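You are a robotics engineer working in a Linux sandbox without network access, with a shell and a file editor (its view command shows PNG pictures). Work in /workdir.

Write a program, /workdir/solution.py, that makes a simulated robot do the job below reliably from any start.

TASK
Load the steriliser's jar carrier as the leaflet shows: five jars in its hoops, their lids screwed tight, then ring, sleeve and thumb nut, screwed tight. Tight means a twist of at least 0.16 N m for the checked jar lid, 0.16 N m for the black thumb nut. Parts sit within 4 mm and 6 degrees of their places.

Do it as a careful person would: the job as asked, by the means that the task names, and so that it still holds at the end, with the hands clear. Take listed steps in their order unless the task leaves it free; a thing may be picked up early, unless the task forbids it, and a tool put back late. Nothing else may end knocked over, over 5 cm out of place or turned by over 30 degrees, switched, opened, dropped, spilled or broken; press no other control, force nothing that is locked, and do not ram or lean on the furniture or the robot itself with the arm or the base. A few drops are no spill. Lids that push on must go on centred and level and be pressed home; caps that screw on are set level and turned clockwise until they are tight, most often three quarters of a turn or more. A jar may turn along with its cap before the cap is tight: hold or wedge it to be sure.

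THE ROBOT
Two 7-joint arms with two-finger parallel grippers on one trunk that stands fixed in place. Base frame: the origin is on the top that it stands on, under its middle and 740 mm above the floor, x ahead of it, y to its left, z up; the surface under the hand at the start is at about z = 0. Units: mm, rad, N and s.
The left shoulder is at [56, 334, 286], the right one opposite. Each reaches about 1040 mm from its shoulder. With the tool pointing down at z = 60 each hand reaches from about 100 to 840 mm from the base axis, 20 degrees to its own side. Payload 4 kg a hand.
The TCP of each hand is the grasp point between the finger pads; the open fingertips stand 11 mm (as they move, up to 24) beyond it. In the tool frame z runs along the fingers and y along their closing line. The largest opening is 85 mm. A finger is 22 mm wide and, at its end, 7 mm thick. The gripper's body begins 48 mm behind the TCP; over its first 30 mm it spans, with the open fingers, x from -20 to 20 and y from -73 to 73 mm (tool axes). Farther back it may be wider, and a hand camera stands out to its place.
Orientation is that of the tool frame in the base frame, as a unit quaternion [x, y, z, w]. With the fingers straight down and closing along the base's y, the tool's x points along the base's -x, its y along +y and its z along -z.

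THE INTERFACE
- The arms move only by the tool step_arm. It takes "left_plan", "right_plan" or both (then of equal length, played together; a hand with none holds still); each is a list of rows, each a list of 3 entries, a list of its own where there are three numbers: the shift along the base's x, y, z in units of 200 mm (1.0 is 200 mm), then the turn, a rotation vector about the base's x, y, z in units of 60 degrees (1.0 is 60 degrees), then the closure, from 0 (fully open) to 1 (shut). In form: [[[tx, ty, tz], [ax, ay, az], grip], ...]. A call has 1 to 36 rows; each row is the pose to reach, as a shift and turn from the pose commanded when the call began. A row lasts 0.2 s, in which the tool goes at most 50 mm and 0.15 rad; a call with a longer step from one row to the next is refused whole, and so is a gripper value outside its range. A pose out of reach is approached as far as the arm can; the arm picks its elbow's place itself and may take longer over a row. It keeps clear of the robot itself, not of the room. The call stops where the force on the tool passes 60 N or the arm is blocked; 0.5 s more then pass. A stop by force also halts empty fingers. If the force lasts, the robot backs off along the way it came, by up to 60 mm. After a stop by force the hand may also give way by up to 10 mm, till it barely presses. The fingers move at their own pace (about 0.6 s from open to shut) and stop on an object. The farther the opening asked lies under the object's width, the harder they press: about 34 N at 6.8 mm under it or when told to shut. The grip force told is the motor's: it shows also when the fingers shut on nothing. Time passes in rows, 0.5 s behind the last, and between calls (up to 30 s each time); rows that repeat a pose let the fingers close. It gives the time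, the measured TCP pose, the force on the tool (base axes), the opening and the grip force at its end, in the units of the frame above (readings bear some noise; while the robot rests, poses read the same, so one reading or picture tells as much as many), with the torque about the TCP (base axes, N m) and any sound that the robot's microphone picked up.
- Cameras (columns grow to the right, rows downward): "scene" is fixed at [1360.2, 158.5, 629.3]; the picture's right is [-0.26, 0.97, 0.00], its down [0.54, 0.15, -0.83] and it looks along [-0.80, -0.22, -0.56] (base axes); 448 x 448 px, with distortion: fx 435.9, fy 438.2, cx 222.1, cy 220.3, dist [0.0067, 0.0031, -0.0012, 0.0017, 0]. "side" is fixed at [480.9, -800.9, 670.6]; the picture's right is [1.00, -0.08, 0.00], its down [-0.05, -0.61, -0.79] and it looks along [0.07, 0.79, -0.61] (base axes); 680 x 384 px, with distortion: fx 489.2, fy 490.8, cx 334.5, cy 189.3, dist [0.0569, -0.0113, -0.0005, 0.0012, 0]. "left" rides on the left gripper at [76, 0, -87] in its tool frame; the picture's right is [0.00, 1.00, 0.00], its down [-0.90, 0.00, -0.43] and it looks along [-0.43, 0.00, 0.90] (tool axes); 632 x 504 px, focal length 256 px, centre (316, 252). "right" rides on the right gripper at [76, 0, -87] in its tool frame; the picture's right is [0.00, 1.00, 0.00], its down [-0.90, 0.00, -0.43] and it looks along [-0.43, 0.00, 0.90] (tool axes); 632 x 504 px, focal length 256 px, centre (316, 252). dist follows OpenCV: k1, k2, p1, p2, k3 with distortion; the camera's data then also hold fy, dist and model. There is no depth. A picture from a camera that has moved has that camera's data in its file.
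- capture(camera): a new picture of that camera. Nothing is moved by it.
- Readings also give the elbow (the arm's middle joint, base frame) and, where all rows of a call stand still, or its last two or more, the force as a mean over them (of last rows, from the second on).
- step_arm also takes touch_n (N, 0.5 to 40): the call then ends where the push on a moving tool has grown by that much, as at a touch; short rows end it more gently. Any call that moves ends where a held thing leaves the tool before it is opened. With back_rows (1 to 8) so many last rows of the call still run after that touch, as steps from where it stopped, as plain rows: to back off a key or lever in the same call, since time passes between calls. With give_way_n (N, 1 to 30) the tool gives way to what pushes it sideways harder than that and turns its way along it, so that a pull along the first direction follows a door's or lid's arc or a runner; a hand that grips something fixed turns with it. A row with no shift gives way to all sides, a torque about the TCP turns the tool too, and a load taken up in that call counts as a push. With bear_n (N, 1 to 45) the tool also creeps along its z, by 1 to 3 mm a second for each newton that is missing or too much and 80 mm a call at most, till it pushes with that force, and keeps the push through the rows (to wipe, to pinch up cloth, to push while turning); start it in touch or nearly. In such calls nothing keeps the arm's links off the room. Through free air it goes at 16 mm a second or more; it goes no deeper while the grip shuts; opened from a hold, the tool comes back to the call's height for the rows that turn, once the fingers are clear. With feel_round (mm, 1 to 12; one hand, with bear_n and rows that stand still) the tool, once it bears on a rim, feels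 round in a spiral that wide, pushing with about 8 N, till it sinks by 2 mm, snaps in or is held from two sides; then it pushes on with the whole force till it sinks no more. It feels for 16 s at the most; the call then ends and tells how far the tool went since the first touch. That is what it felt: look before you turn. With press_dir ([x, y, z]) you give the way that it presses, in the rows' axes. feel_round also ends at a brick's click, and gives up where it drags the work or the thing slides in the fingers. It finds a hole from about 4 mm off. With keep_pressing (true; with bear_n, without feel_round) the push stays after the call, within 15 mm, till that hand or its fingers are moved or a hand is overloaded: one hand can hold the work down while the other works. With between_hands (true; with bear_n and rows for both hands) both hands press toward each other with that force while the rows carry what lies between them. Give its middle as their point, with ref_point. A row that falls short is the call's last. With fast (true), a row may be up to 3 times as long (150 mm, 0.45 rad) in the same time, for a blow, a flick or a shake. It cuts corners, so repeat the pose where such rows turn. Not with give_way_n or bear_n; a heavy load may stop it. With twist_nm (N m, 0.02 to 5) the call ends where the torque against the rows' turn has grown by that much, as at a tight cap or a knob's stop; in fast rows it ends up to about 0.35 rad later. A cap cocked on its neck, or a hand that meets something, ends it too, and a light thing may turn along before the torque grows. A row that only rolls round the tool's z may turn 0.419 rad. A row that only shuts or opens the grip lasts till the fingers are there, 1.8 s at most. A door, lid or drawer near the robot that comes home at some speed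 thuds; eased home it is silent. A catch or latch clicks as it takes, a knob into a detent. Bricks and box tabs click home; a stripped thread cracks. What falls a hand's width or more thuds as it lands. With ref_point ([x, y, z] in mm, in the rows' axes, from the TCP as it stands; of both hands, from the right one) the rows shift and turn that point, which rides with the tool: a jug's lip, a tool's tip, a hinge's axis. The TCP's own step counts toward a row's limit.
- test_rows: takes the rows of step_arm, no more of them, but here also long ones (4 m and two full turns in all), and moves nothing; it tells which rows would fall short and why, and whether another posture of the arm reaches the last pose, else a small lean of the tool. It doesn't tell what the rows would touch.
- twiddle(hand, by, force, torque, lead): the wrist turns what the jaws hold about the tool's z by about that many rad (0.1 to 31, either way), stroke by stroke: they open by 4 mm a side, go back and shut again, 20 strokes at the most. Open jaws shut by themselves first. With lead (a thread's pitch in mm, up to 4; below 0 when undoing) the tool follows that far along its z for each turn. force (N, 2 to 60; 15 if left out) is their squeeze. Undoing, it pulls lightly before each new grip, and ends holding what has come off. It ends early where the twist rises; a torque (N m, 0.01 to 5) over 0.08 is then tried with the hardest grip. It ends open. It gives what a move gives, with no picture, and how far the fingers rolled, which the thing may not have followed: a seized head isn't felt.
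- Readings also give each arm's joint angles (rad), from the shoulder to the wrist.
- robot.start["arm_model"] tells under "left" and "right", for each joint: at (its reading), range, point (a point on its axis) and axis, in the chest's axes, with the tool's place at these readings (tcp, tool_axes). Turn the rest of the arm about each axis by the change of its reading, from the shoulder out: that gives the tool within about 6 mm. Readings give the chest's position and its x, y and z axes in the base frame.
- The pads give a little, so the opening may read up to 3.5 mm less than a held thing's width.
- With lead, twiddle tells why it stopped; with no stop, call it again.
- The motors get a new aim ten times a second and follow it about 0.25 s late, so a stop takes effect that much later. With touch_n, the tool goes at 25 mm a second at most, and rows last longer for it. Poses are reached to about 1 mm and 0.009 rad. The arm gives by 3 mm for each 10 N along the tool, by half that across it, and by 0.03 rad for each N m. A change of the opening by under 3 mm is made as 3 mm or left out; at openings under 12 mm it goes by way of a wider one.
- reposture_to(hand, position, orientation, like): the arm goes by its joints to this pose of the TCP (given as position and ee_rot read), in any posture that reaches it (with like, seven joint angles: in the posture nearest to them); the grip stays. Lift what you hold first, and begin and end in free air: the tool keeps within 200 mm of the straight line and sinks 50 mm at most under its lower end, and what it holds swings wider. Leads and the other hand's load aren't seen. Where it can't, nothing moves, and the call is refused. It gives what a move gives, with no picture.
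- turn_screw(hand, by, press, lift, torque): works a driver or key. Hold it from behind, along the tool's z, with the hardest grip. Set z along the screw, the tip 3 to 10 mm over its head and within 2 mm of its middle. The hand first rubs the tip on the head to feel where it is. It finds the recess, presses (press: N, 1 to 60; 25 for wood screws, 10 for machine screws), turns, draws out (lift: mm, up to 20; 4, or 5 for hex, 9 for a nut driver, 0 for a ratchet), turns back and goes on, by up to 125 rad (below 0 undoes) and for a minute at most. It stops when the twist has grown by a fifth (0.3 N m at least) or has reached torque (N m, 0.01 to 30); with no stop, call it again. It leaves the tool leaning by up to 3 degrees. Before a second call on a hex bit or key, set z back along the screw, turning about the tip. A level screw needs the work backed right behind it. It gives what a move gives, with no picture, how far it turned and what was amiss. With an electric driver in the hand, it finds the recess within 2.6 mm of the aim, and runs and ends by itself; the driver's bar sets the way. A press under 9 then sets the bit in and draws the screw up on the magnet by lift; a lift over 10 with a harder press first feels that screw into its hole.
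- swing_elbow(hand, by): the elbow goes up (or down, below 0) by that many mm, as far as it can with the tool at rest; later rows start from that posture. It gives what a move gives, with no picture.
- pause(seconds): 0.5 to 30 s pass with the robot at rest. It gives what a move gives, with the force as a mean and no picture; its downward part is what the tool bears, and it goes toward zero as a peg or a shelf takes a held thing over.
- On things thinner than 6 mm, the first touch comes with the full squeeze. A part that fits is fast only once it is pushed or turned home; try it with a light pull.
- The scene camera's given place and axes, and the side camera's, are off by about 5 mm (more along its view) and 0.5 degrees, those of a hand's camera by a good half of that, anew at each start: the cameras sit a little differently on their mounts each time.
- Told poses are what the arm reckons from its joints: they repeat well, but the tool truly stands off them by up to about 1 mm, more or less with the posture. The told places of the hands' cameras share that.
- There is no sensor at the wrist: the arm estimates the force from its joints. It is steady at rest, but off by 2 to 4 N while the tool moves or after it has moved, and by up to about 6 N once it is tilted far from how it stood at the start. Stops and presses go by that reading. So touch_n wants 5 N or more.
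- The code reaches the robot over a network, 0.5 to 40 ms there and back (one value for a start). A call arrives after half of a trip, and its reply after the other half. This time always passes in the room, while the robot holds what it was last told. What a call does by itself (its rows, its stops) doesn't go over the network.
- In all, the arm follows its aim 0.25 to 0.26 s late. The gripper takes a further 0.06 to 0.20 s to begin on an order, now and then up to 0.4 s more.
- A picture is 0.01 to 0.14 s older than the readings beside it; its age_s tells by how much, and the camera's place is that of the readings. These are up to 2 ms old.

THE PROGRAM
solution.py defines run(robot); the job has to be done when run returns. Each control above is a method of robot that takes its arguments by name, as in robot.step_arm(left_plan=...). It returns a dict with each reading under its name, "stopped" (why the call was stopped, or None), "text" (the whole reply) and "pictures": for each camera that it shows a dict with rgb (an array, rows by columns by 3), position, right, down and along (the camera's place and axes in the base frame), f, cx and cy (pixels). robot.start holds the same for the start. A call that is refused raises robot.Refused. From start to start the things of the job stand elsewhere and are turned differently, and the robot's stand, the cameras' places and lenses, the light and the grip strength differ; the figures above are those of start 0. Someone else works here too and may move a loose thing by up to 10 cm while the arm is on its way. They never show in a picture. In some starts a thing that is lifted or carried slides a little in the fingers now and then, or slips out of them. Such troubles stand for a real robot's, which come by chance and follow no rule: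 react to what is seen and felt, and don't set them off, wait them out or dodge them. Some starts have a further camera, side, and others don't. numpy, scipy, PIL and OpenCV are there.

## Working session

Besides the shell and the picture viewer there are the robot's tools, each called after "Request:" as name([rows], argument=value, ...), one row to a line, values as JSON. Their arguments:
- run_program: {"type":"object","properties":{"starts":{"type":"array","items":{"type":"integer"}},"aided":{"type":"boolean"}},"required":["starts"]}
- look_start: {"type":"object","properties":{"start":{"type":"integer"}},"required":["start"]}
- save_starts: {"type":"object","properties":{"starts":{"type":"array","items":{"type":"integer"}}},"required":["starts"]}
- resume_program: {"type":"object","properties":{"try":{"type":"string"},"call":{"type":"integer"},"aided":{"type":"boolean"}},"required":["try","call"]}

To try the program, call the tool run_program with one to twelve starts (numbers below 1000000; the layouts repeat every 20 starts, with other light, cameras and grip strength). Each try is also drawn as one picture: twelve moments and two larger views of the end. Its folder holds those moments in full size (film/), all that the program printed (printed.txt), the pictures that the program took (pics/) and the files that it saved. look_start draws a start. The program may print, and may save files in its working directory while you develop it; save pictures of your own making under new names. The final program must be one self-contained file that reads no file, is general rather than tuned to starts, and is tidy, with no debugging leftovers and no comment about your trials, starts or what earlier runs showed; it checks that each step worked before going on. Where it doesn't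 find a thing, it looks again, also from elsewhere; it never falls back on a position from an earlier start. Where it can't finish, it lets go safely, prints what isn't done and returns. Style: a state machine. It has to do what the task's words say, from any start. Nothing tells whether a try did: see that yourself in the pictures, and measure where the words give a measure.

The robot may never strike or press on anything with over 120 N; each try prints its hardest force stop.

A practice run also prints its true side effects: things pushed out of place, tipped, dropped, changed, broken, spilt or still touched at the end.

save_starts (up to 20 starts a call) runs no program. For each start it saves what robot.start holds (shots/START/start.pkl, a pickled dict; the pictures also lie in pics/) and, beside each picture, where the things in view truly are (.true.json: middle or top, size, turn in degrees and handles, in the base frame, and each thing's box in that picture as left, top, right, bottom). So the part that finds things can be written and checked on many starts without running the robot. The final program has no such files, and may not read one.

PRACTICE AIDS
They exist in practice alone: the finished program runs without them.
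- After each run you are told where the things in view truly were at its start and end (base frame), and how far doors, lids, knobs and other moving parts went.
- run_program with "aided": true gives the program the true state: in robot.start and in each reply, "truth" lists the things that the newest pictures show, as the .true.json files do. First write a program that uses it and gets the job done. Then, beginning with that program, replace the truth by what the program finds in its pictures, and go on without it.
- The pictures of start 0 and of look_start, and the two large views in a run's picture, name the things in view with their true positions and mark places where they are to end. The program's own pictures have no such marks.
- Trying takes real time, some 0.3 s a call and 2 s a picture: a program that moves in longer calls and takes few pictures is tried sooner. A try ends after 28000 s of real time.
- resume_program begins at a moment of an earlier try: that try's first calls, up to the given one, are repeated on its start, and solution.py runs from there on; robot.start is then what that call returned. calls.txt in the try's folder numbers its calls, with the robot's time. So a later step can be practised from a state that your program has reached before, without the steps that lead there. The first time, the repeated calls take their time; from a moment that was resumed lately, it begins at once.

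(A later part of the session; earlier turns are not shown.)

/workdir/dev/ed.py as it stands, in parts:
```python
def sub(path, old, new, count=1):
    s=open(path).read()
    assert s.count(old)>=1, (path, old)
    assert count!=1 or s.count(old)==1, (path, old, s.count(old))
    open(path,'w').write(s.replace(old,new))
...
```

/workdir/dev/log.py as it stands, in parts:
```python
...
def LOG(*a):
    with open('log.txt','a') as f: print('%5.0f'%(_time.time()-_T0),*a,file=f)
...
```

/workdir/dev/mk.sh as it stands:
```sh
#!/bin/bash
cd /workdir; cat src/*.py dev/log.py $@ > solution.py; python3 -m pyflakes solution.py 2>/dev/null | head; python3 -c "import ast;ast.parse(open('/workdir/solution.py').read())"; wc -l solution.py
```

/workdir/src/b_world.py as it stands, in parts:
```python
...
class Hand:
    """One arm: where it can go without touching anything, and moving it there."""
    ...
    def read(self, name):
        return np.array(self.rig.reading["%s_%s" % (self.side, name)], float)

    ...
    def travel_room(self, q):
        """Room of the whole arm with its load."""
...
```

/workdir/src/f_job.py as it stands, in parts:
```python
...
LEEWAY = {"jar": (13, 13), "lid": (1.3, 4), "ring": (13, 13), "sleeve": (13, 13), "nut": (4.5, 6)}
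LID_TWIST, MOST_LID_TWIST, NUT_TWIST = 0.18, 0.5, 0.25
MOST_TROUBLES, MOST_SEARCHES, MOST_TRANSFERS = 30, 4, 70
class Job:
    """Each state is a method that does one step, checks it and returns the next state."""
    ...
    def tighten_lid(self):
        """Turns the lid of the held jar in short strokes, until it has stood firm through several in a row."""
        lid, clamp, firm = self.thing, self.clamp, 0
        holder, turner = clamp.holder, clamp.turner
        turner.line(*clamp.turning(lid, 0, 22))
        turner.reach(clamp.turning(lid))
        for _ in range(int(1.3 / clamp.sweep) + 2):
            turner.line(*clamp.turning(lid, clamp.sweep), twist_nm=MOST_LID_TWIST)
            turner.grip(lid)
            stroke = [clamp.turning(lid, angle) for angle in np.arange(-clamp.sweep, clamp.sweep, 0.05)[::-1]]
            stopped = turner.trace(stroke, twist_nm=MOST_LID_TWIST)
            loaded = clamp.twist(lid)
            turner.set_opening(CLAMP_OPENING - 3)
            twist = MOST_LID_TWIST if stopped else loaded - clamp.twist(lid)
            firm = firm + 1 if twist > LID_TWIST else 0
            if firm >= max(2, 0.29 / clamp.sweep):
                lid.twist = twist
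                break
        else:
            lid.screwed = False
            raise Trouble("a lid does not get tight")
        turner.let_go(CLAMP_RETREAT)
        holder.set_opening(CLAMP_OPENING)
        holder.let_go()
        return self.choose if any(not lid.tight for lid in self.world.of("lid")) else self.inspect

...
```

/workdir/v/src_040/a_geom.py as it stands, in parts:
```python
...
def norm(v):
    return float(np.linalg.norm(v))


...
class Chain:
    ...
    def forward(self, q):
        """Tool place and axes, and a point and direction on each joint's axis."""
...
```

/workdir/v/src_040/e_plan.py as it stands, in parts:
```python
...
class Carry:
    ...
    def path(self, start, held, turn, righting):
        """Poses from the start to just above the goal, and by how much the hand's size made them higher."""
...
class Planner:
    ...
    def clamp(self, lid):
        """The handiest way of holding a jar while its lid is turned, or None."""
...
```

```bash
cd /workdir && cat dev/rel.py; cat dev/log.py; grep -h "Twists" runs/*/printed.txt v/data/*/printed.txt 2>/dev/null | sort | uniq -c | sort -rn | head -40; grep -l "Twists" runs/*/printed.txt | while read f; do echo -n "$f "; grep -o "lid 0\.[0-4][0-9]" $f | tr '\n' ' '; echo; done | grep lid
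```

```text
import json,sys,math
for d in sys.argv[1:]:
    R=json.load(open('runs/%s/rec.json'%d)); print(d); first={}
    hist={}
    for r in R:
        J=[t for t in r['truth'] if t['k']=='jar' and t['foot_top_z'][0]>17 and t['foot_top_z'][0]<23]
        for l in [t for t in r['truth'] if t['k']=='lid' and t['foot_top_z'][0]>70]:
            if not J: continue
            j=min(J,key=lambda j:math.dist(j['centre'][:2],l['centre'][:2]))
            if math.dist(j['centre'][:2],l['centre'][:2])>8: continue
            key=next((k for k in hist if math.dist(k,j['centre'][:2])<15),tuple(j['centre'][:2]))
            rel=l['yaw']-j['yaw']; first.setdefault(key,rel); v=(rel-first[key]+10)%360-370; v=0 if v<-355 else v
            h=hist.setdefault(key,[]); e='%d(z%d)'%(v,l['foot_top_z'][0])
            if not h or abs(h[-1][0]-v)>1.5: h.append((v,e))
    for k,h in hist.items(): print('  ',k,*[e for _,e in h])

import time as _time, os as _os, json as _json, pickle as _pickle, traceback as _tb
np.set_printoptions(precision=2,suppress=True,linewidth=250)
_T0=_time.time(); _TRUTH=[]; _REC=[]; _JOB=[]
KN={'small rillettes jar':'jar','checked jar lid':'lid','clamping ring':'ring','wooden sleeve':'sleeve','black thumb nut':'nut','jar carrier':'carrier','leaflet':'leaflet','jar board':'board'}
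Thing.__repr__=lambda self:"%s at (%.1f, %.1f, %.1f), tilted %.0f deg" % (self.kind, *self.centre, math.degrees(self.tilt))
Flat.__repr__=lambda self:"(%.1f, %.1f), turned %.1f deg" % (*self.centre[:2], math.degrees(self.yaw))
def LOG(*a):
    with open('log.txt','a') as f: print('%5.0f'%(_time.time()-_T0),*a,file=f)
def _f(v): return '['+' '.join('%.1f'%x for x in v)+']'
def _th(t): return dict(kind=t.kind,centre=t.centre.tolist(),axis=t.axis.tolist(),spin=t.spin,slot=t.slot,tight=t.tight,screwed=t.screwed)
def _state():
    j=_JOB[0]; w=j.world; fl=lambda f:None if f is None else (*f.centre[:2].tolist(),f.yaw)
    return dict(things=[_th(t) for t in w.things],carrier=fl(w.carrier),board=fl(w.board),leaflet=fl(w.leaflet),mounts={h.side:h.mount.tolist() for h in j.rig.hands},hand=j.hand.side,
        load=None if j.hand.load not in w.things else w.things.index(j.hand.load),carried=None if j.hand.load is None else _th(j.hand.carried),held=None if j.hand.load is None else _th(j.hand.held),pose=j.hand.pose[0].tolist(),state=getattr(j,'_now',''))
_call=Rig.call
def _logged(self,name,**kw):
    try: r=_call(self,name,**kw)
    except Trouble as e:
        LOG('   REFUSED',name,e); raise
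    n=getattr(self.robot,'_n',0)
    h=kw.get('hand') or ('left' if 'left_plan' in kw else 'right' if 'right_plan' in kw else _JOB[0].hand.side if name=='pause' else None)
    if h:
        R=Rotation.from_quat(r[h+'_ee_rot']).as_matrix(); H=self.hands[h=='right']
        ex=[l.split('; the commanded')[0][:120] for l in r['text'].split('\n') if not l.startswith(('left_','right_','time','chest')) and 'allow' not in l]
        lr=H.link_room(H.joints[None],H.other.joints)[0]
        LOG('   #%d'%n,name[:4],h[0],'t%.0f'%r['time'],_f(r[h+'_position']),'yaw %.0f tilt %.1f'%(np.degrees(bearing(-R[:,0])),np.degrees(angle_between(R[:,2],-UP))),'Fz',r[h+'_wrist_force'][2],'Tz',r[h+'_torque'][2],'w',r[h+'_gripper_width'],r[h+'_gripper_force'],
            ' '.join('%s=%s'%(k,v) for k,v in kw.items() if k not in ('hand','position','like','orientation','left_plan','right_plan')),'LINKROOM %.0f'%lr if lr<3 and getattr(_JOB[0],'_now','') not in('hold_jar','tighten_lid') else '','DQ %.2f'%np.abs(H.joints-kw['like']).max() if 'like' in kw and np.abs(H.joints-kw['like']).max()>.12 else '',
            'TW %.2f %.2f'%(H.twist_about(_JOB[0].thing.centre),H.other.twist_about(_JOB[0].thing.centre)) if getattr(_JOB[0],'_now','')=='tighten_lid' else '','Fxy %s'%_f(r[h+'_wrist_force'][:2]) if norm(r[h+'_wrist_force'][:2])>7 else '',*ex)
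    else:
        _TRUTH[:]=[dict(t,k=KN[t['name']]) for t in r.get('truth',[]) if t['name'] in KN]; H=self.hands[kw['camera']=='right']
        _REC.append(dict(_state(),n=n,cam=kw['camera'],truth=list(_TRUTH),opening=H.opening,R=H.pose[1].tolist())); _json.dump(_REC,open('rec.json','w'),default=float)
        LOG('   #%d'%n,'capture',len(_REC)-1)
    return r
Rig.call=_logged
def _err(t,kind=None):
    c=[o for o in _TRUTH if o['k']==(kind or t.kind)]
    if not c: return ''
    o=min(c,key=lambda o:norm(vec(*o['centre'])-t.centre)); e=t.centre-vec(*o['centre'][:2],np.mean(o['foot_top_z']))
    return 'err%s tilt%d'%(_f(e),o['tilt'])+(' spin%.1f'%((np.degrees(t.spin)-o['yaw']-90+36)%72-36) if kind or t.kind=='ring' else '')
def _wrap(name,show):
    f=globals()[name]
    def g(*a,**k):
        r=f(*a,**k)
        try: s=show(r,*a)
        except Exception as e: s='logerr %r'%e
        if s: LOG(' ',name,s)
        return r
    globals()[name]=g
_wrap('search_parts',lambda r,w,kind,*a:' | '.join('%s v%.2f %s'%(t,getattr(t,'value',0),_err(t) if len(a)>3 else '') for t in r) or 'no '+kind)
def _mh(r,t,*a):
    p,R=_JOB[0].hand.pose; c=r[0].moved(R,p); return '%s v%.2f d%s %s'%(c,r[1],_f(r[0].centre-t.centre),_err(c))
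_wrap('measure_held',_mh)
_wrap('stray_lid',lambda r,*a:'%s'%r)
_wrap('measure_fitted',lambda r,w,t,*a:'%s%s z%.1f t%.0f v%.2f d%s %s'%(t.kind,t.slot,r[0].foot[2],np.degrees(r[0].tilt),r[1],_f(r[0].centre-t.centre),_err(r[0])))
_wrap('match_holes',lambda r,v,g,reach,*a:reach==6 and 's%.1f d%s %.1f %s'%(r[1],_f((r[0].centre-g.centre)[:2]),np.degrees(r[0].yaw-g.yaw),_err(Thing('nut',at_height(r[0].centre,91.5),UP,r[0].yaw),'carrier')))
def _state_wrap(name):
    f=getattr(Job,name)
    def g(self):
        self._now=name; x=''
        if name=='fetch': t=self.transfer; x='%s %s -> %s slot %s lean %.0f'%(t.hand.side,t.thing,t.goal,t.goal.slot,np.degrees(angle_between(t.pose[1][:,2],-t.thing.axis)))
        if name=='tighten_lid': c=self.clamp; x='holder %s rise %.0f lean %.0f sweep %.0f'%(c.holder.side,np.degrees(c.rise),np.degrees(angle_between(c.axes[1][:,2],-UP)),np.degrees(c.sweep))
        LOG('STATE',name,x)
        if name=='choose': _pickle.dump(_state(),open('state_%d.pkl'%getattr(self.rig.robot,'_n',0),'wb'))
        try: return f(self)
        except Exception as e: LOG('TROUBLE',name,e,'' if isinstance(e,Trouble) else 'CRASH '+_tb.format_exc()); raise
    g.__name__=name; setattr(Job,name,g)
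for _n in 'survey inspect choose fetch carry set_down topple insert screw_lid back_off hold_jar shift_carrier tighten_lid turn_ring screw_nut recover leave'.split(): _state_wrap(_n)
_isd=Job.is_down
def _is_down(self,thing,opening,allowed):
    r=_isd(self,thing,opening,allowed); LOG('  is_down',thing.kind,r); return r
Job.is_down=_is_down
def run(robot):
    j=Job(robot); _JOB.append(j)
    if 'RESUME' in globals(): RESUME(j)
    try: j.run()
    except Exception: LOG('CRASH',_tb.format_exc()); print('CRASH',_tb.format_exc()[-200:])
    finally: LOG('END troubles',j.troubles)
     40 The carrier is loaded. Twists in N m: lid 0.50, lid 0.50, lid 0.50, lid 0.50, lid 0.50, nut 0.25
      2 The carrier is loaded. Twists in N m: lid 0.55, lid 0.50, lid 0.50, lid 0.50, lid 0.50, nut 0.25
      2 The carrier is loaded. Twists in N m: lid 0.50, lid 0.50, lid 0.50, lid 0.65, lid 0.50, nut 0.25
      2 The carrier is loaded. Twists in N m: lid 0.50, lid 0.50, lid 0.50, lid 0.50, lid 0.44, nut 0.25
      2 The carrier is loaded. Twists in N m: lid 0.50, lid 0.50, lid 0.50, lid 0.46, lid 0.50, nut 0.25
      2 The carrier is loaded. Twists in N m: lid 0.50, lid 0.50, lid 0.49, lid 0.50, lid 0.50, nut 0.25
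      2 The carrier is loaded. Twists in N m: lid 0.50, lid 0.50, lid 0.35, lid 0.50, lid 0.35, nut 0.25
      2 The carrier is loaded. Twists in N m: lid 0.50, lid 0.50, lid 0.34, lid 0.50, lid 0.50, nut 0.25
      2 The carrier is loaded. Twists in N m: lid 0.50, lid 0.48, lid 0.50, lid 0.50, lid 0.53, nut 0.25
      2 The carrier is loaded. Twists in N m: lid 0.50, lid 0.47, lid 0.50, lid 0.50, lid 0.50, nut 0.25
      2 The carrier is loaded. Twists in N m: lid 0.50, lid 0.31, lid 0.50, lid 0.36, lid 0.50, nut 0.25
      2 The carrier is loaded. Twists in N m: lid 0.42, lid 0.50, lid 0.50, lid 0.19, lid 0.50, nut 0.25
      2 The carrier is loaded. Twists in N m: lid 0.38, lid 0.50, lid 0.50, lid 0.50, lid 0.29, nut 0.25
      2 The carrier is loaded. Twists in N m: lid 0.32, lid 0.50, lid 0.50, lid 0.62, lid 0.50, nut 0.25
      2 The carrier is loaded. Twists in N m: lid 0.29, lid 0.33, lid 0.50, lid 0.50, lid 0.25, nut 0.25
      2 The carrier is loaded. Twists in N m: lid 0.27, lid 0.50, lid 0.50, lid 0.50, lid 0.50, nut 0.25
      2 The carrier is loaded. Twists in N m: lid 0.23, lid 0.50, lid 0.50, lid 0.50, lid 0.50, nut 0.25
      2 The carrier is loaded. Twists in N m: lid 0.20, lid 0.37, lid 0.29, lid 0.50, lid 0.50, nut 0.25
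runs/034_start202/printed.txt lid 0.48 
runs/034_start211/printed.txt lid 0.34 
runs/035_start200/printed.txt lid 0.47 
runs/035_start201/printed.txt lid 0.46 
runs/040_start212/printed.txt lid 0.27 
runs/040_start213/printed.txt lid 0.44 
runs/040_start214/printed.txt lid 0.38 lid 0.29 
runs/040_start216/printed.txt lid 0.35 lid 0.35 
runs/040_start217/printed.txt lid 0.31 lid 0.36 
runs/040_start218/printed.txt lid 0.49 
runs/040_start220/printed.txt lid 0.32 
runs/040_start222/printed.txt lid 0.29 lid 0.33 lid 0.25 
runs/041_start229/printed.txt lid 0.42 lid 0.19 
runs/041_start230/printed.txt lid 0.23 
runs/041_start240/printed.txt lid 0.20 lid 0.37 lid 0.29 
```

```bash
cd /workdir && dev/mk.sh
```

```text
2530 solution.py
```

Request:
run_program(starts=[229,230,240,222,214,231], aided=true)

```text
start 229: the program ran to its end; ended at 1285 s after 720 calls; force stops 0; side effects: none; picture: runs/044_start229/film.png
truly, at the start (base frame, mm): jar carrier middle [506.0, -103.0, 92.0], turned 135.0 degrees; small rillettes jar middle [602.0, -262.0, 45.0], turned 121.0 degrees; small rillettes jar middle [735.0, -173.0, 45.0], turned 48.0 degrees; small rillettes jar middle [796.0, -119.0, 45.0], turned 42.0 degrees; small rillettes jar middle [770.0, -285.0, 45.0], turned -99.0 degrees; small rillettes jar middle [837.0, -195.0, 45.0], turned 89.0 degrees; clamping ring middle [305.0, 64.0, 23.0], turned -131.0 degrees; wooden sleeve middle [250.0, 166.0, 20.0], turned -157.0 degrees; checked jar lid middle [654.0, -11.0, 17.0], turned 135.0 degrees; checked jar lid middle [617.0, 64.0, 17.0], turned 126.0 degrees; checked jar lid middle [567.0, 136.0, 15.0], turned 163.0 degrees; checked jar lid middle [474.0, 170.0, 17.0], turned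 135.0 degrees; checked jar lid middle [414.0, 230.0, 17.0], turned 135.0 degrees; black thumb nut middle [354.0, 289.0, 9.0], turned 57.0 degrees; leaflet middle [281.0, -245.0, 133.0], turned 135.0 degrees; jar board middle [530.0, -78.0, 13.0], turned 135.0 degrees
truly, at the end (base frame, mm): jar carrier middle [506.0, -103.0, 92.0], turned 135.0 degrees; small rillettes jar middle [461.0, -149.0, 53.0], turned -8.0 degrees; small rillettes jar middle [447.0, -73.0, 53.0], turned -21.0 degrees; small rillettes jar middle [537.0, -161.0, 53.0], turned -43.0 degrees; small rillettes jar middle [516.0, -38.0, 53.0], turned 102.0 degrees; small rillettes jar middle [572.0, -92.0, 53.0], turned 27.0 degrees; clamping ring middle [506.0, -103.0, 99.0], turned -153.0 degrees; wooden sleeve middle [506.0, -102.0, 130.0], turned -157.0 degrees; checked jar lid middle [461.0, -149.0, 83.0], turned 149.0 degrees; checked jar lid middle [447.0, -73.0, 83.0], turned -90.0 degrees; checked jar lid middle [537.0, -161.0, 83.0], turned 30.0 degrees; checked jar lid middle [516.0, -38.0, 83.0], turned 166.0 degrees; checked jar lid middle [572.0, -92.0, 83.0], turned 173.0 degrees; black thumb nut middle [506.0, -103.0, 160.0], turned 74.0 degrees; spinner crank middle [-26.0, -674.0, 282.0], turned to -0.0 degrees (shut 0.0, open 360.0); leaflet middle [281.0, -245.0, 133.0], turned 135.0 degrees
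truly, parts that move: spinner crank turns from 0 (shut) to 360 (open) degrees: -0 at the start, -0 to -0 on the way, -0 at the end
The carrier is loaded. Twists in N m: lid 0.48, lid 0.50, lid 0.29, lid 0.50, lid 0.50, nut 0.25

start 230: the program ran to its end; ended at 1374 s after 731 calls; force stops 0; side effects: none; picture: runs/044_start230/film.png
truly, at the start (base frame, mm): jar carrier middle [463.0, -10.0, 92.0], turned 45.0 degrees; small rillettes jar middle [394.0, -362.0, 45.0], turned 107.0 degrees; small rillettes jar middle [359.0, -269.0, 45.0], turned 112.0 degrees; small rillettes jar middle [214.0, -329.0, 27.0], turned -44.0 degrees; small rillettes jar middle [294.0, -138.0, 45.0], turned -79.0 degrees; small rillettes jar middle [514.0, -225.0, 45.0], turned 141.0 degrees; clamping ring middle [611.0, 148.0, 23.0], turned -48.0 degrees; wooden sleeve middle [753.0, 236.0, 9.0], turned -46.0 degrees; checked jar lid middle [555.0, -159.0, 17.0], turned 45.0 degrees; checked jar lid middle [615.0, -99.0, 17.0], turned 45.0 degrees; checked jar lid middle [712.0, -62.0, 15.0], turned -47.0 degrees; checked jar lid middle [762.0, 28.0, 17.0], turned 178.0 degrees; checked jar lid middle [839.0, 246.0, 5.0], turned 90.0 degrees; black thumb nut middle [675.0, 261.0, 21.0], turned 63.0 degrees; leaflet middle [286.0, 215.0, 133.0], turned 46.0 degrees; jar board middle [488.0, -35.0, 13.0], turned 45.0 degrees
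truly, at the end (base frame, mm): jar carrier middle [464.0, -10.0, 92.0], turned 45.0 degrees; small rillettes jar middle [530.0, -19.0, 53.0], turned -34.0 degrees; small rillettes jar middle [406.0, -40.0, 53.0], turned 45.0 degrees; small rillettes jar middle [475.0, -75.0, 53.0], turned -4.0 degrees; small rillettes jar middle [419.0, 37.0, 53.0], turned 168.0 degrees; small rillettes jar middle [495.0, 49.0, 53.0], turned -8.0 degrees; clamping ring middle [465.0, -11.0, 99.0], turned -28.0 degrees; wooden sleeve middle [464.0, -11.0, 130.0], turned 37.0 degrees; checked jar lid middle [406.0, -40.0, 83.0], turned 63.0 degrees; checked jar lid middle [475.0, -75.0, 83.0], turned 109.0 degrees; checked jar lid middle [530.0, -19.0, 83.0], turned 91.0 degrees; checked jar lid middle [495.0, 49.0, 83.0], turned 37.0 degrees; checked jar lid middle [419.0, 37.0, 83.0], turned -149.0 degrees; black thumb nut middle [464.0, -10.0, 160.0], turned 48.0 degrees; cheese mill middle [178.0, 723.0, 245.0], turned -135.0 degrees; cheese dish middle [116.0, 661.0, 140.0], turned -135.0 degrees
The carrier is loaded. Twists in N m: lid 0.42, lid 0.50, lid 0.50, lid 0.50, lid 0.50, nut 0.25

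start 240: the program ran to its end; ended at 1298 s after 690 calls; force stops 0; side effects: none; picture: runs/044_start240/film.png
truly, at the start (base frame, mm): jar carrier middle [463.0, -10.0, 92.0], turned 45.0 degrees; small rillettes jar middle [308.0, -126.0, 45.0], turned 91.0 degrees; small rillettes jar middle [258.0, -248.0, 45.0], turned -28.0 degrees; small rillettes jar middle [488.0, -219.0, 45.0], turned 45.0 degrees; small rillettes jar middle [329.0, -309.0, 45.0], turned -168.0 degrees; small rillettes jar middle [357.0, -207.0, 45.0], turned 15.0 degrees; clamping ring middle [567.0, 197.0, 23.0], turned 42.0 degrees; wooden sleeve middle [865.0, 90.0, 20.0], turned 64.0 degrees; checked jar lid middle [555.0, -159.0, 17.0], turned 45.0 degrees; checked jar lid middle [631.0, -111.0, 17.0], turned -144.0 degrees; checked jar lid middle [685.0, 77.0, 17.0], turned -48.0 degrees; checked jar lid middle [761.0, -11.0, 15.0], turned -89.0 degrees; checked jar lid middle [787.0, 316.0, 5.0], turned -33.0 degrees; black thumb nut middle [705.0, 252.0, 11.0], turned -80.0 degrees; leaflet middle [275.0, 186.0, 133.0], turned 42.0 degrees; jar board middle [488.0, -35.0, 13.0], turned 45.0 degrees
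truly, at the end (base frame, mm): jar carrier middle [463.0, -10.0, 92.0], turned 45.0 degrees; small rillettes jar middle [418.0, 37.0, 53.0], turned -22.0 degrees; small rillettes jar middle [475.0, -75.0, 53.0], turned -156.0 degrees; small rillettes jar middle [494.0, 49.0, 53.0], turned -98.0 degrees; small rillettes jar middle [529.0, -19.0, 53.0], turned 35.0 degrees; small rillettes jar middle [404.0, -39.0, 53.0], turned -54.0 degrees; clamping ring middle [465.0, -9.0, 99.0], turned 45.0 degrees; wooden sleeve middle [464.0, -10.0, 130.0], turned 66.0 degrees; checked jar lid middle [404.0, -39.0, 83.0], turned 29.0 degrees; checked jar lid middle [475.0, -75.0, 83.0], turned -174.0 degrees; checked jar lid middle [418.0, 37.0, 83.0], turned 103.0 degrees; checked jar lid middle [494.0, 49.0, 83.0], turned 34.0 degrees; checked jar lid middle [529.0, -19.0, 83.0], turned 59.0 degrees; black thumb nut middle [463.0, -10.0, 160.0], turned -66.0 degrees; cheese mill presser middle [194.0, 725.0, 352.0], slid to -0.0 (shut 0.0, open 38.0); cheese mill lid middle [179.0, 740.0, 383.0], turned to -0.0 degrees (shut 0.0, open 100.0)
truly, parts that move: cheese mill presser slides from 0 (shut) to 38 (open) mm: -0 at the start, -0 to -0 on the way, -0 at the end; cheese mill lid turns from 0 (shut) to 100 (open) degrees: -0 at the start, -0 to -0 on the way, -0 at the end
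The carrier is loaded. Twists in N m: lid 0.50, lid 0.32, lid 0.50, lid 0.50, lid 0.50, nut 0.25

start 222: the program ran to its end; ended at 1172 s after 605 calls; force stops 0; side effects: none; picture: runs/044_start222/film.png
truly, at the start (base frame, mm): jar carrier middle [497.0, -46.0, 92.0], turned 91.0 degrees; small rillettes jar middle [501.0, -232.0, 45.0], turned -100.0 degrees; small rillettes jar middle [698.0, -251.0, 45.0], turned -104.0 degrees; small rillettes jar middle [687.0, -343.0, 45.0], turned -146.0 degrees; small rillettes jar middle [541.0, -355.0, 45.0], turned -153.0 degrees; small rillettes jar middle [672.0, -166.0, 45.0], turned -97.0 degrees; clamping ring middle [527.0, 161.0, 23.0], turned 91.0 degrees; wooden sleeve middle [451.0, 264.0, 32.0], turned -75.0 degrees; checked jar lid middle [650.0, -72.0, 17.0], turned -16.0 degrees; checked jar lid middle [665.0, 3.0, 17.0], turned 91.0 degrees; checked jar lid middle [664.0, 88.0, 17.0], turned 91.0 degrees; checked jar lid middle [662.0, 173.0, 17.0], turned 91.0 degrees; checked jar lid middle [685.0, 346.0, 5.0], turned 111.0 degrees; black thumb nut middle [614.0, 359.0, 9.0], turned 176.0 degrees; jar board middle [532.0, -45.0, 13.0], turned 91.0 degrees; leaflet middle [211.0, 17.0, 133.0], turned 82.0 degrees
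truly, at the end (base frame, mm): jar carrier middle [497.0, -46.0, 92.0], turned 91.0 degrees; small rillettes jar middle [431.0, -45.0, 53.0], turned -166.0 degrees; small rillettes jar middle [479.0, -109.0, 53.0], turned -113.0 degrees; small rillettes jar middle [551.0, -85.0, 53.0], turned 101.0 degrees; small rillettes jar middle [550.0, -4.0, 53.0], turned 23.0 degrees; small rillettes jar middle [477.0, 17.0, 53.0], turned 105.0 degrees; clamping ring middle [497.0, -45.0, 99.0], turned 91.0 degrees; wooden sleeve middle [497.0, -45.0, 130.0], turned -66.0 degrees; checked jar lid middle [431.0, -45.0, 83.0], turned 49.0 degrees; checked jar lid middle [550.0, -4.0, 83.0], turned 156.0 degrees; checked jar lid middle [479.0, -109.0, 83.0], turned -103.0 degrees; checked jar lid middle [477.0, 17.0, 83.0], turned 137.0 degrees; checked jar lid middle [551.0, -85.0, 83.0], turned -173.0 degrees; black thumb nut middle [497.0, -46.0, 160.0], turned 176.0 degrees
The carrier is loaded. Twists in N m: lid 0.39, lid 0.50, lid 0.50, lid 0.50, lid 0.39, nut 0.25

start 214: the program ran to its end; ended at 1504 s after 752 calls; force stops 0; side effects: none; picture: runs/044_start214/film.png
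truly, at the start (base frame, mm): jar carrier middle [463.0, -10.0, 92.0], turned 45.0 degrees; small rillettes jar middle [290.0, -154.0, 45.0], turned -124.0 degrees; small rillettes jar middle [316.0, -313.0, 45.0], turned 142.0 degrees; small rillettes jar middle [354.0, -384.0, 45.0], turned -47.0 degrees; small rillettes jar middle [267.0, -258.0, 45.0], turned -125.0 degrees; small rillettes jar middle [356.0, -107.0, 45.0], turned 45.0 degrees; clamping ring middle [633.0, 110.0, 23.0], turned 45.0 degrees; wooden sleeve middle [771.0, 194.0, 20.0], turned 40.0 degrees; checked jar lid middle [555.0, -159.0, 17.0], turned 45.0 degrees; checked jar lid middle [615.0, -99.0, 17.0], turned 45.0 degrees; checked jar lid middle [692.0, -65.0, 17.0], turned 126.0 degrees; checked jar lid middle [735.0, 22.0, 17.0], turned 45.0 degrees; checked jar lid middle [695.0, 321.0, 5.0], turned -134.0 degrees; black thumb nut middle [842.0, 188.0, 9.0], turned -166.0 degrees; leaflet middle [259.0, 225.0, 133.0], turned 53.0 degrees; jar board middle [488.0, -35.0, 13.0], turned 45.0 degrees
truly, at the end (base frame, mm): jar carrier middle [463.0, -10.0, 92.0], turned 45.0 degrees; small rillettes jar middle [492.0, 49.0, 53.0], turned 99.0 degrees; small rillettes jar middle [403.0, -39.0, 53.0], turned -166.0 degrees; small rillettes jar middle [529.0, -19.0, 53.0], turned 156.0 degrees; small rillettes jar middle [473.0, -74.0, 53.0], turned 165.0 degrees; small rillettes jar middle [416.0, 38.0, 53.0], turned -53.0 degrees; clamping ring middle [464.0, -9.0, 99.0], turned 45.0 degrees; wooden sleeve middle [463.0, -10.0, 130.0], turned 8.0 degrees; checked jar lid middle [403.0, -39.0, 83.0], turned 106.0 degrees; checked jar lid middle [473.0, -74.0, 83.0], turned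 149.0 degrees; checked jar lid middle [529.0, -19.0, 83.0], turned -28.0 degrees; checked jar lid middle [492.0, 49.0, 83.0], turned 44.0 degrees; checked jar lid middle [416.0, 38.0, 83.0], turned -59.0 degrees; black thumb nut middle [463.0, -10.0, 160.0], turned -162.0 degrees; cheese mill presser middle [194.0, 725.0, 352.0], slid to -0.0 (shut 0.0, open 38.0); cheese mill lid middle [179.0, 740.0, 383.0], turned to -0.0 degrees (shut 0.0, open 100.0)
truly, parts that move: cheese mill presser slides from 0 (shut) to 38 (open) mm: -0 at the start, -0 to -0 on the way, -0 at the end; cheese mill lid turns from 0 (shut) to 100 (open) degrees: -0 at the start, -0 to -0 on the way, -0 at the end
carry: the right hand did not get where it was sent (stopped in row 6 (right hand): the held thing left the tool; the commanded pose is now the measured one)
fetch: the jar is no longer where it was
insert: the lid has shifted in the fingers
The carrier is loaded. Twists in N m: lid 0.32, lid 0.41, lid 0.50, lid 0.50, lid 0.50, nut 0.25

start 231: the program ran to its end; ended at 1479 s after 786 calls; force stops 0; side effects: none; picture: runs/044_start231/film.png
truly, at the start (base frame, mm): jar carrier middle [463.0, -10.0, 92.0], turned 45.0 degrees; small rillettes jar middle [318.0, -216.0, 45.0], turned 142.0 degrees; small rillettes jar middle [250.0, -264.0, 45.0], turned 92.0 degrees; small rillettes jar middle [488.0, -219.0, 45.0], turned 45.0 degrees; small rillettes jar middle [291.0, -131.0, 45.0], turned 130.0 degrees; small rillettes jar middle [410.0, -294.0, 45.0], turned 120.0 degrees; clamping ring middle [633.0, 110.0, 23.0], turned 45.0 degrees; wooden sleeve middle [745.0, 246.0, 20.0], turned 137.0 degrees; checked jar lid middle [555.0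, -159.0, 17.0], turned 45.0 degrees; checked jar lid middle [615.0, -99.0, 17.0], turned 45.0 degrees; checked jar lid middle [736.0, -42.0, 14.0], turned 147.0 degrees; checked jar lid middle [780.0, 32.0, 17.0], turned 135.0 degrees; checked jar lid middle [716.0, 315.0, 5.0], turned 135.0 degrees; black thumb nut middle [817.0, 140.0, 11.0], turned 85.0 degrees; leaflet middle [252.0, 195.0, 133.0], turned 43.0 degrees; jar board middle [488.0, -35.0, 13.0], turned 45.0 degrees
truly, at the end (base frame, mm): jar carrier middle [463.0, -11.0, 92.0], turned 45.0 degrees; small rillettes jar middle [493.0, 48.0, 53.0], turned 15.0 degrees; small rillettes jar middle [530.0, -21.0, 53.0], turned 8.0 degrees; small rillettes jar middle [406.0, -42.0, 53.0], turned -55.0 degrees; small rillettes jar middle [416.0, 34.0, 53.0], turned 17.0 degrees; small rillettes jar middle [475.0, -77.0, 53.0], turned -8.0 degrees; clamping ring middle [464.0, -11.0, 99.0], turned 46.0 degrees; wooden sleeve middle [463.0, -11.0, 130.0], turned 142.0 degrees; checked jar lid middle [406.0, -42.0, 83.0], turned 30.0 degrees; checked jar lid middle [475.0, -77.0, 83.0], turned 16.0 degrees; checked jar lid middle [416.0, 34.0, 83.0], turned -152.0 degrees; checked jar lid middle [530.0, -21.0, 83.0], turned -106.0 degrees; checked jar lid middle [493.0, 48.0, 83.0], turned 136.0 degrees; black thumb nut middle [463.0, -11.0, 160.0], turned 35.0 degrees; cheese mill middle [178.0, 723.0, 245.0], turned -135.0 degrees; nutcracker lever middle [324.0, 829.0, 286.0], turned to 0.0 degrees (shut 0.0, open 77.0)
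truly, parts that move: nutcracker lever turns from 0 (shut) to 77 (open) degrees: 0 at the start, 0 to 0 on the way, 0 at the end
hold_jar: reposture_to was refused: it found no way there; nothing moved
insert: the nut has shifted in the fingers
fetch: the left fingers did not close on the nut
The carrier is loaded. Twists in N m: lid 0.50, lid 0.50, lid 0.50, lid 0.50, lid 0.50, nut 0.25
```

```bash
cd /workdir; python3 dev/rel.py 044_start229 044_start230 044_start240 044_start222 044_start214 044_start231; for s in 229 240 214; do echo == $s; awk '/STATE tighten_lid/{p=1} /STATE (choose|inspect)/{p=0} p' runs/044_start$s/log.txt | grep -E "STATE|TW" | sed -E 's/^ *[0-9]+ +//; s/step //; s/twist_nm=[0-9.]+//; s/\[[^]]*\]//; s/tilt [0-9.]+ Fz [-0-9.]+//' | cut -c1-130 > /tmp/tw$s.txt; grep STATE /tmp/tw$s.txt; done; grep -n -A3 -B6 REFUSED runs/044_start231/log.txt | cut -c1-220
```

```text
044_start229
   (460.0, -149.0) 0(z98) -193(z78) -216(z78)
   (448.0, -73.0) 0(z100) -198(z78) -222(z78)
   (516.0, -38.0) 0(z99) -194(z78) -216(z78)
   (571.0, -93.0) 0(z99) -170(z78) -216(z78)
   (536.0, -161.0) 0(z98) -189(z78) -214(z78)
044_start230
   (405.0, -41.0) 0(z98) -195(z78) -215(z78)
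   (475.0, -76.0) 0(z98) -195(z78) -216(z78)
   (529.0, -20.0) 0(z98) -193(z78) -215(z78)
   (494.0, 49.0) 0(z99) -14(z80) -192(z78) -217(z78)
   (418.0, 37.0) 0(z98) -192(z78) -216(z78)
044_start240
   (405.0, -40.0) 0(z97) -191(z78) -216(z78)
   (474.0, -74.0) 0(z98) -12(z80) -195(z78) -217(z78)
   (418.0, 37.0) 0(z95) -192(z78) -216(z78)
   (493.0, 50.0) 0(z98) -193(z78) -217(z78)
   (529.0, -19.0) 0(z97) -193(z78) -216(z78)
044_start222
   (432.0, -47.0) 0(z97) -194(z78) -215(z78)
   (549.0, -5.0) 0(z97) -167(z78) -215(z78)
   (479.0, -109.0) 0(z99) -190(z78) -215(z78)
   (475.0, 17.0) 0(z100) -189(z78) -215(z78)
   (551.0, -83.0) 0(z100) -148(z78) -216(z78)
044_start214
   (404.0, -39.0) 0(z99) -192(z78) -216(z78)
   (473.0, -75.0) 0(z98) -190(z78) -216(z78)
   (417.0, 38.0) 0(z94) -329(z98) -163(z78) -187(z78)
   (528.0, -19.0) 0(z99) -192(z78) -216(z78)
   (492.0, 48.0) 0(z98) -190(z78) -215(z78)
044_start231
   (405.0, -41.0) 0(z99) -190(z78) -214(z78)
   (474.0, -77.0) 0(z100) -191(z78) -216(z78)
   (494.0, 47.0) 0(z99) -198(z78) -218(z78)
   (416.0, 35.0) 0(z98) -192(z78) -216(z78)
   (530.0, -22.0) 0(z99) -194(z78) -217(z78)
== 229
STATE tighten_lid holder right rise 50 lean 10 sweep 5
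STATE tighten_lid holder right rise 25 lean 0 sweep 17
STATE tighten_lid holder left rise 35 lean 0 sweep 9
STATE tighten_lid holder left rise 14 lean 0 sweep 17
STATE tighten_lid holder left rise 14 lean 0 sweep 17
== 240
STATE tighten_lid holder right rise 14 lean 0 sweep 17
STATE tighten_lid holder left rise 50 lean 10 sweep 5
STATE tighten_lid holder left rise 14 lean 0 sweep 17
STATE tighten_lid holder right rise 14 lean 0 sweep 17
STATE tighten_lid holder left rise 30 lean 0 sweep 12
== 214
STATE tighten_lid holder left rise 30 lean 0 sweep 12
STATE tighten_lid holder right rise 14 lean 0 sweep 17
STATE tighten_lid holder left rise 14 lean 0 sweep 17
STATE tighten_lid holder right rise 14 lean 0 sweep 17
STATE tighten_lid holder left rise 35 lean 0 sweep 9
872- 1222    #476 step r t765 [571.0 -72.0 78.6] yaw -51 tilt 75.9 Fz 2.8 Tz -0.57 w 63.2 0.0 twist_nm=2   TW -0.86 -0.18 
873- 1222 STATE choose 
874- 1222 STATE hold_jar 
875- 1227    #477 repo l t770 [299.5 500.6 410.6] yaw -34 tilt 0.2 Fz 0.0 Tz -0.04 w 60.0 0.0     
876- 1228    #478 step r t771 [571.1 -72.1 78.7] yaw -51 tilt 76.1 Fz 2.9 Tz -0.61 w 63.2 0.0 twist_nm=2    
877- 1233    #479 repo r t777 [609.5 -160.8 137.4] yaw -159 tilt 83.5 Fz 4.8 Tz -0.43 w 63.2 0.1     
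878: 1233    REFUSED reposture_to reposture_to was refused: it found no way there; nothing moved
879- 1233 TROUBLE hold_jar reposture_to was refused: it found no way there; nothing moved 
880- 1233 STATE recover 
881- 1233 STATE survey 
```

```bash
cd /workdir && python3 - <<'E'
import re,glob
for s in (229,230,240,222,214,231):
    L=open('runs/044_start%d/log.txt'%s).read().split('\n')
    cur=None
    for l in L:
        if 'STATE tighten_lid' in l: cur=[l.split('tighten_lid')[1].strip()]; prev=None; continue
        if cur is not None and 'STATE' in l: print(s,cur[0],'|',' '.join(cur[1:])); cur=None
        if cur is not None and 'TW' in l:
            m=re.search(r' w ([\d.]+) ([\d.]+) .*TW (\S+) (\S+)(.*)',l)
            w,f,a,b,rest=float(m[1]),float(m[2]),float(m[3]),float(m[4]),m[5]
            if prev and prev[1]>10 and f<5 and prev[5]==re.search(r'step (\w)',l)[1]:
                cur.append('%.2f/%.2f%s'%(prev[2]-a,-(prev[3]-b),'S' if 'stop' in prev[4] or 'ended' in prev[4] else ''))
            prev=(w,f,a,b,rest,re.search(r'(step|paus) (\w)',l)[2])
E
```

```text
229 holder right rise 50 lean 10 sweep 5 | 0.15/0.15 0.29/0.31 0.44/0.48 -0.29/-0.29S 0.51/0.44
229 holder right rise 25 lean 0 sweep 17 | -0.25/-0.35S -0.13/-0.16S
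229 holder left rise 35 lean 0 sweep 9 | 0.02/0.06 0.21/0.19 0.22/0.36
229 holder left rise 14 lean 0 sweep 17 | -0.25/-0.26S -0.10/-0.09S
229 holder left rise 14 lean 0 sweep 17 | 0.03/0.02S -0.30/-0.21S
230 holder left rise 45 lean 10 sweep 7 | 0.20/0.14 0.33/0.25 -0.06/-0.06S 0.38/0.45
230 holder right rise 14 lean 0 sweep 17 | 0.32/0.43 -0.05/-0.15S
230 holder left rise 14 lean 0 sweep 17 | 0.35/0.26 -0.09/0.05S
230 holder right rise 14 lean 0 sweep 17 | -0.20/-0.25S -0.09/-0.22S
230 holder right rise 14 lean 0 sweep 17 | -0.21/-0.13S -0.23/-0.45S
240 holder right rise 14 lean 0 sweep 17 | 0.24/0.20 -0.14/-0.01S
240 holder left rise 50 lean 10 sweep 5 | 0.18/0.24 0.22/0.19 0.21/0.27 0.33/0.32
240 holder left rise 14 lean 0 sweep 17 | 0.34/0.30 -0.04/0.04S
240 holder right rise 14 lean 0 sweep 17 | 0.32/0.15 -0.03/-0.10S
240 holder left rise 30 lean 0 sweep 12 | 0.17/0.15 -0.07/-0.07S -0.12/-0.11S
222 holder left rise 50 lean 10 sweep 5 | 0.20/0.20 0.17/0.21 0.26/0.26 0.37/0.42
222 holder right rise 14 lean 0 sweep 17 | 0.21/0.25 -0.03/-0.13S
222 holder left rise 14 lean 0 sweep 17 | 0.15/0.17 0.19/0.10 -0.03/-0.02S 0.05/0.03 0.00/-0.21S -0.13/-0.15S
222 holder right rise 14 lean 0 sweep 17 | 0.00/0.03 0.32/0.19 -0.10/-0.08S
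222 holder left rise 14 lean 0 sweep 17 | 0.26/0.20 0.43/0.35
214 holder left rise 30 lean 0 sweep 12 | 0.30/0.31 0.36/0.29
214 holder right rise 14 lean 0 sweep 17 | 0.21/0.34 0.45/0.38
214 holder left rise 14 lean 0 sweep 17 | 0.29/0.34 -0.09/-0.13S
214 holder right rise 14 lean 0 sweep 17 | 0.24/0.35 -0.19/0.01S
214 holder left rise 35 lean 0 sweep 9 | 0.19/0.28 -0.10/-0.10S
231 holder right rise 40 lean 0 sweep 6 | 0.24/0.09 0.20/0.16 -0.10/-0.12S 0.39/0.38 -0.12/-0.08S
231 holder right rise 14 lean 0 sweep 17 | 0.00/-0.02S -0.15/-0.24S
231 holder right rise 14 lean 0 sweep 17 | -0.01/-0.03S -0.11/-0.16S
231 holder right rise 14 lean 0 sweep 17 | 0.29/0.23 -0.10/-0.12S
231 holder left rise 14 lean 0 sweep 17 | -0.22/-0.08S -0.19/-0.18S
```

```bash
cd /workdir && cat dev/ed.py dev/hook.py; ls runs/044_start231/*.pkl | tr '\n' ' '; sed -n 470,484p runs/044_start231/calls.txt; cp /tmp/hook.py /tmp/hook_split.py
```

```text
def sub(path, old, new, count=1):
    s=open(path).read()
    assert s.count(old)>=1, (path, old)
    assert count!=1 or s.count(old)==1, (path, old, s.count(old))
    open(path,'w').write(s.replace(old,new))
def cut(path, first, last, new):
    """replace from the start of `first` up to (not including) `last` (None: end of file)"""
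    s=open(path).read(); assert s.count(first)==1,(first,s.count(first)); i=s.index(first)
    j=len(s) if last is None else s.index(last,i+1)
    open(path,'w').write(s[:i]+new+s[j:])
A,B,C,D,E,F=('/workdir/src/%s.py'%n for n in('a_geom','b_world','c_view','d_find','e_plan','f_job'))
# usage: hook.py runs/TRY/state_N.pkl [first state] > /tmp/hook.py
import sys,pickle,json
s=json.loads(json.dumps(pickle.load(open(sys.argv[1],'rb')),default=float))
print('''
def RESUME(j):
    s=%r; w=j.world
    for t in s['things']:
        th=Thing(t['kind'],t['centre'],t['axis'],t['spin'],t['slot']); th.twist=0.5*t['tight']; th.screwed=bool(t['screwed']); w.things.append(th)
    for k in 'carrier','board','leaflet': setattr(w,k,Flat(*s[k]))
    w.pegs=[w.board.to_base((320,10,0))]
    for h in j.rig.hands: h.mount[:]=s['mounts'][h.side]
    j.hand=j.rig.hands[s['hand']=='right']; j.calibrated=True; j.searches=1
    global MOST_TROUBLES; MOST_TROUBLES=6
    if %r: j.start=getattr(j,%r)
'''%(s,len(sys.argv)>2,sys.argv[-1]))
runs/044_start231/state_117.pkl runs/044_start231/state_130.pkl runs/044_start231/state_150.pkl runs/044_start231/state_197.pkl runs/044_start231/state_242.pkl runs/044_start231/state_247.pkl runs/044_start231/state_290.pkl runs/044_start231/state_304.pkl runs/044_start231/state_309.pkl runs/044_start231/state_32.pkl runs/044_start231/state_353.pkl runs/044_start231/state_36.pkl runs/044_start231/state_367.pkl runs/044_start231/state_412.pkl runs/044_start231/state_449.pkl runs/044_start231/state_476.pkl runs/044_start231/state_501.pkl runs/044_start231/state_527.pkl runs/044_start231/state_554.pkl runs/044_start231/state_57.pkl runs/044_start231/state_588.pkl runs/044_start231/state_596.pkl runs/044_start231/state_616.pkl runs/044_start231/state_636.pkl runs/044_start231/state_642.pkl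 runs/044_start231/state_655.pkl runs/044_start231/state_691.pkl runs/044_start231/state_696.pkl runs/044_start231/state_727.pkl runs/044_start231/state_740.pkl runs/044_start231/state_746.pkl runs/044_start231/state_768.pkl runs/044_start231/state_77.pkl runs/044_start231/state_786.pkl runs/044_start231/state_97.pkl 470 759.2 s step_arm
471 760.4 s step_arm
472 761.7 s step_arm
473 763.0 s step_arm
474 764.1 s step_arm
475 765.1 s step_arm
476 770.4 s reposture_to
477 771.4 s step_arm
478 776.9 s reposture_to
479 780.0 s reposture_to
480 780.0 s capture
481 780.9 s step_arm
482 781.0 s capture
483 783.8 s reposture_to
484 783.9 s capture
```

```bash
cd /workdir && python3 - <<'E'
exec(open('dev/ed.py').read())
sub(F,'LID_TWIST, MOST_LID_TWIST, NUT_TWIST = 0.18, 0.5, 0.25','LID_TWIST, SURE_LID_TWIST, MOST_LID_TWIST, NUT_TWIST = 0.18, 0.3, 0.5, 0.25')
sub(F,'''        """Turns the lid of the held jar in short strokes, until it has stood firm through several in a row."""
''','''        """Turns the lid of the held jar in short strokes, until it has stood firm through several in a row.

        The arms feel a twist only roughly, so a stroke that is barely firm counts for less.
        """
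''')
sub(F,'for _ in range(int(1.3 / clamp.sweep) + 2):','for _ in range(int(1.3 / clamp.sweep) + 4):')
sub(F,'firm = firm + 1 if twist > LID_TWIST else 0','firm = firm + min(twist / SURE_LID_TWIST, 1) if twist > LID_TWIST else 0')
E
python3 dev/hook.py runs/044_start231/state_476.pkl choose > /tmp/hook.py
cat >> /tmp/hook.py <<'E'
_R0=RESUME
def RESUME(j):
    _R0(j); j.inspector=j.hand
    global MOST_TROUBLES; MOST_TROUBLES=1
_as=Hand.assume
def _assume(self,q,pose,depth=0):
    try: _as(self,q,pose)
    except Trouble as t:
        a=self.joints; path=self.chain.forward(np.linspace(a,q,9))[0]
        LOG('SPLIT',depth,self.side,np.round(a,2),np.round(q,2),'z',np.round(path[:,2]),'off',np.round(np.linalg.norm(path-np.linspace(path[0],path[-1],9),axis=1)),'room',np.round(self.travel_room(np.linspace(a,q,9))))
        if depth>2 or 'refused' not in str(t): raise
        m=(a+q)/2; p,R,_,_=self.chain.forward(m); _assume(self,m,(p[0],R[0]),depth+1); _assume(self,q,pose,depth+1)
Hand.assume=_assume
def _stop(self): print('DEV STOP'); return None
Job.leave=_stop
_tl=Job.tighten_lid
def _once(self):
    _tl(self); print('twist',self.thing.twist); return None
Job.tighten_lid=_once
E
dev/mk.sh /tmp/hook.py
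```

```text
2564 solution.py
```

Request:
resume_program(try="044_start231", call=475, aided=true)

```text
start 231: the program ran to its end; ended at 820 s after 27 calls; force stops 0; side effects: none; picture: runs/045_start231/film.png
truly, at the start (base frame, mm): jar carrier middle [463.0, -10.0, 92.0], turned 45.0 degrees; small rillettes jar middle [318.0, -216.0, 45.0], turned 142.0 degrees; small rillettes jar middle [250.0, -264.0, 45.0], turned 92.0 degrees; small rillettes jar middle [488.0, -219.0, 45.0], turned 45.0 degrees; small rillettes jar middle [291.0, -131.0, 45.0], turned 130.0 degrees; small rillettes jar middle [410.0, -294.0, 45.0], turned 120.0 degrees; clamping ring middle [633.0, 110.0, 23.0], turned 45.0 degrees; wooden sleeve middle [745.0, 246.0, 20.0], turned 137.0 degrees; checked jar lid middle [555.0, -159.0, 17.0], turned 45.0 degrees; checked jar lid middle [615.0, -99.0, 17.0], turned 45.0 degrees; checked jar lid middle [736.0, -42.0, 14.0], turned 147.0 degrees; checked jar lid middle [780.0, 32.0, 17.0], turned 135.0 degrees; checked jar lid middle [716.0, 315.0, 5.0], turned 135.0 degrees; black thumb nut middle [817.0, 140.0, 11.0], turned 85.0 degrees; leaflet middle [252.0, 195.0, 133.0], turned 43.0 degrees; jar board middle [488.0, -35.0, 13.0], turned 45.0 degrees
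truly, at the end (base frame, mm): jar carrier middle [463.0, -11.0, 92.0], turned 45.0 degrees; small rillettes jar middle [494.0, 47.0, 53.0], turned 18.0 degrees; small rillettes jar middle [530.0, -21.0, 53.0], turned 8.0 degrees; small rillettes jar middle [405.0, -42.0, 53.0], turned -54.0 degrees; small rillettes jar middle [416.0, 34.0, 53.0], turned 17.0 degrees; small rillettes jar middle [475.0, -77.0, 53.0], turned -6.0 degrees; clamping ring middle [633.0, 110.0, 23.0], turned 45.0 degrees; wooden sleeve middle [745.0, 246.0, 20.0], turned 137.0 degrees; checked jar lid middle [405.0, -42.0, 83.0], turned 56.0 degrees; checked jar lid middle [475.0, -77.0, 83.0], turned 19.0 degrees; checked jar lid middle [416.0, 34.0, 83.0], turned -152.0 degrees; checked jar lid middle [530.0, -21.0, 83.0], turned -106.0 degrees; checked jar lid middle [494.0, 47.0, 83.0], turned 159.0 degrees; black thumb nut middle [817.0, 140.0, 11.0], turned 85.0 degrees; jar board middle [488.0, -35.0, 13.0], turned 45.0 degrees; leaflet middle [252.0, 195.0, 133.0], turned 43.0 degrees
truly, parts that move: nutcracker lever turns from 0 (shut) to 77 (open) degrees: 0 at the start, 0 to 0 on the way, 0 at the end
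twist 0.5
```

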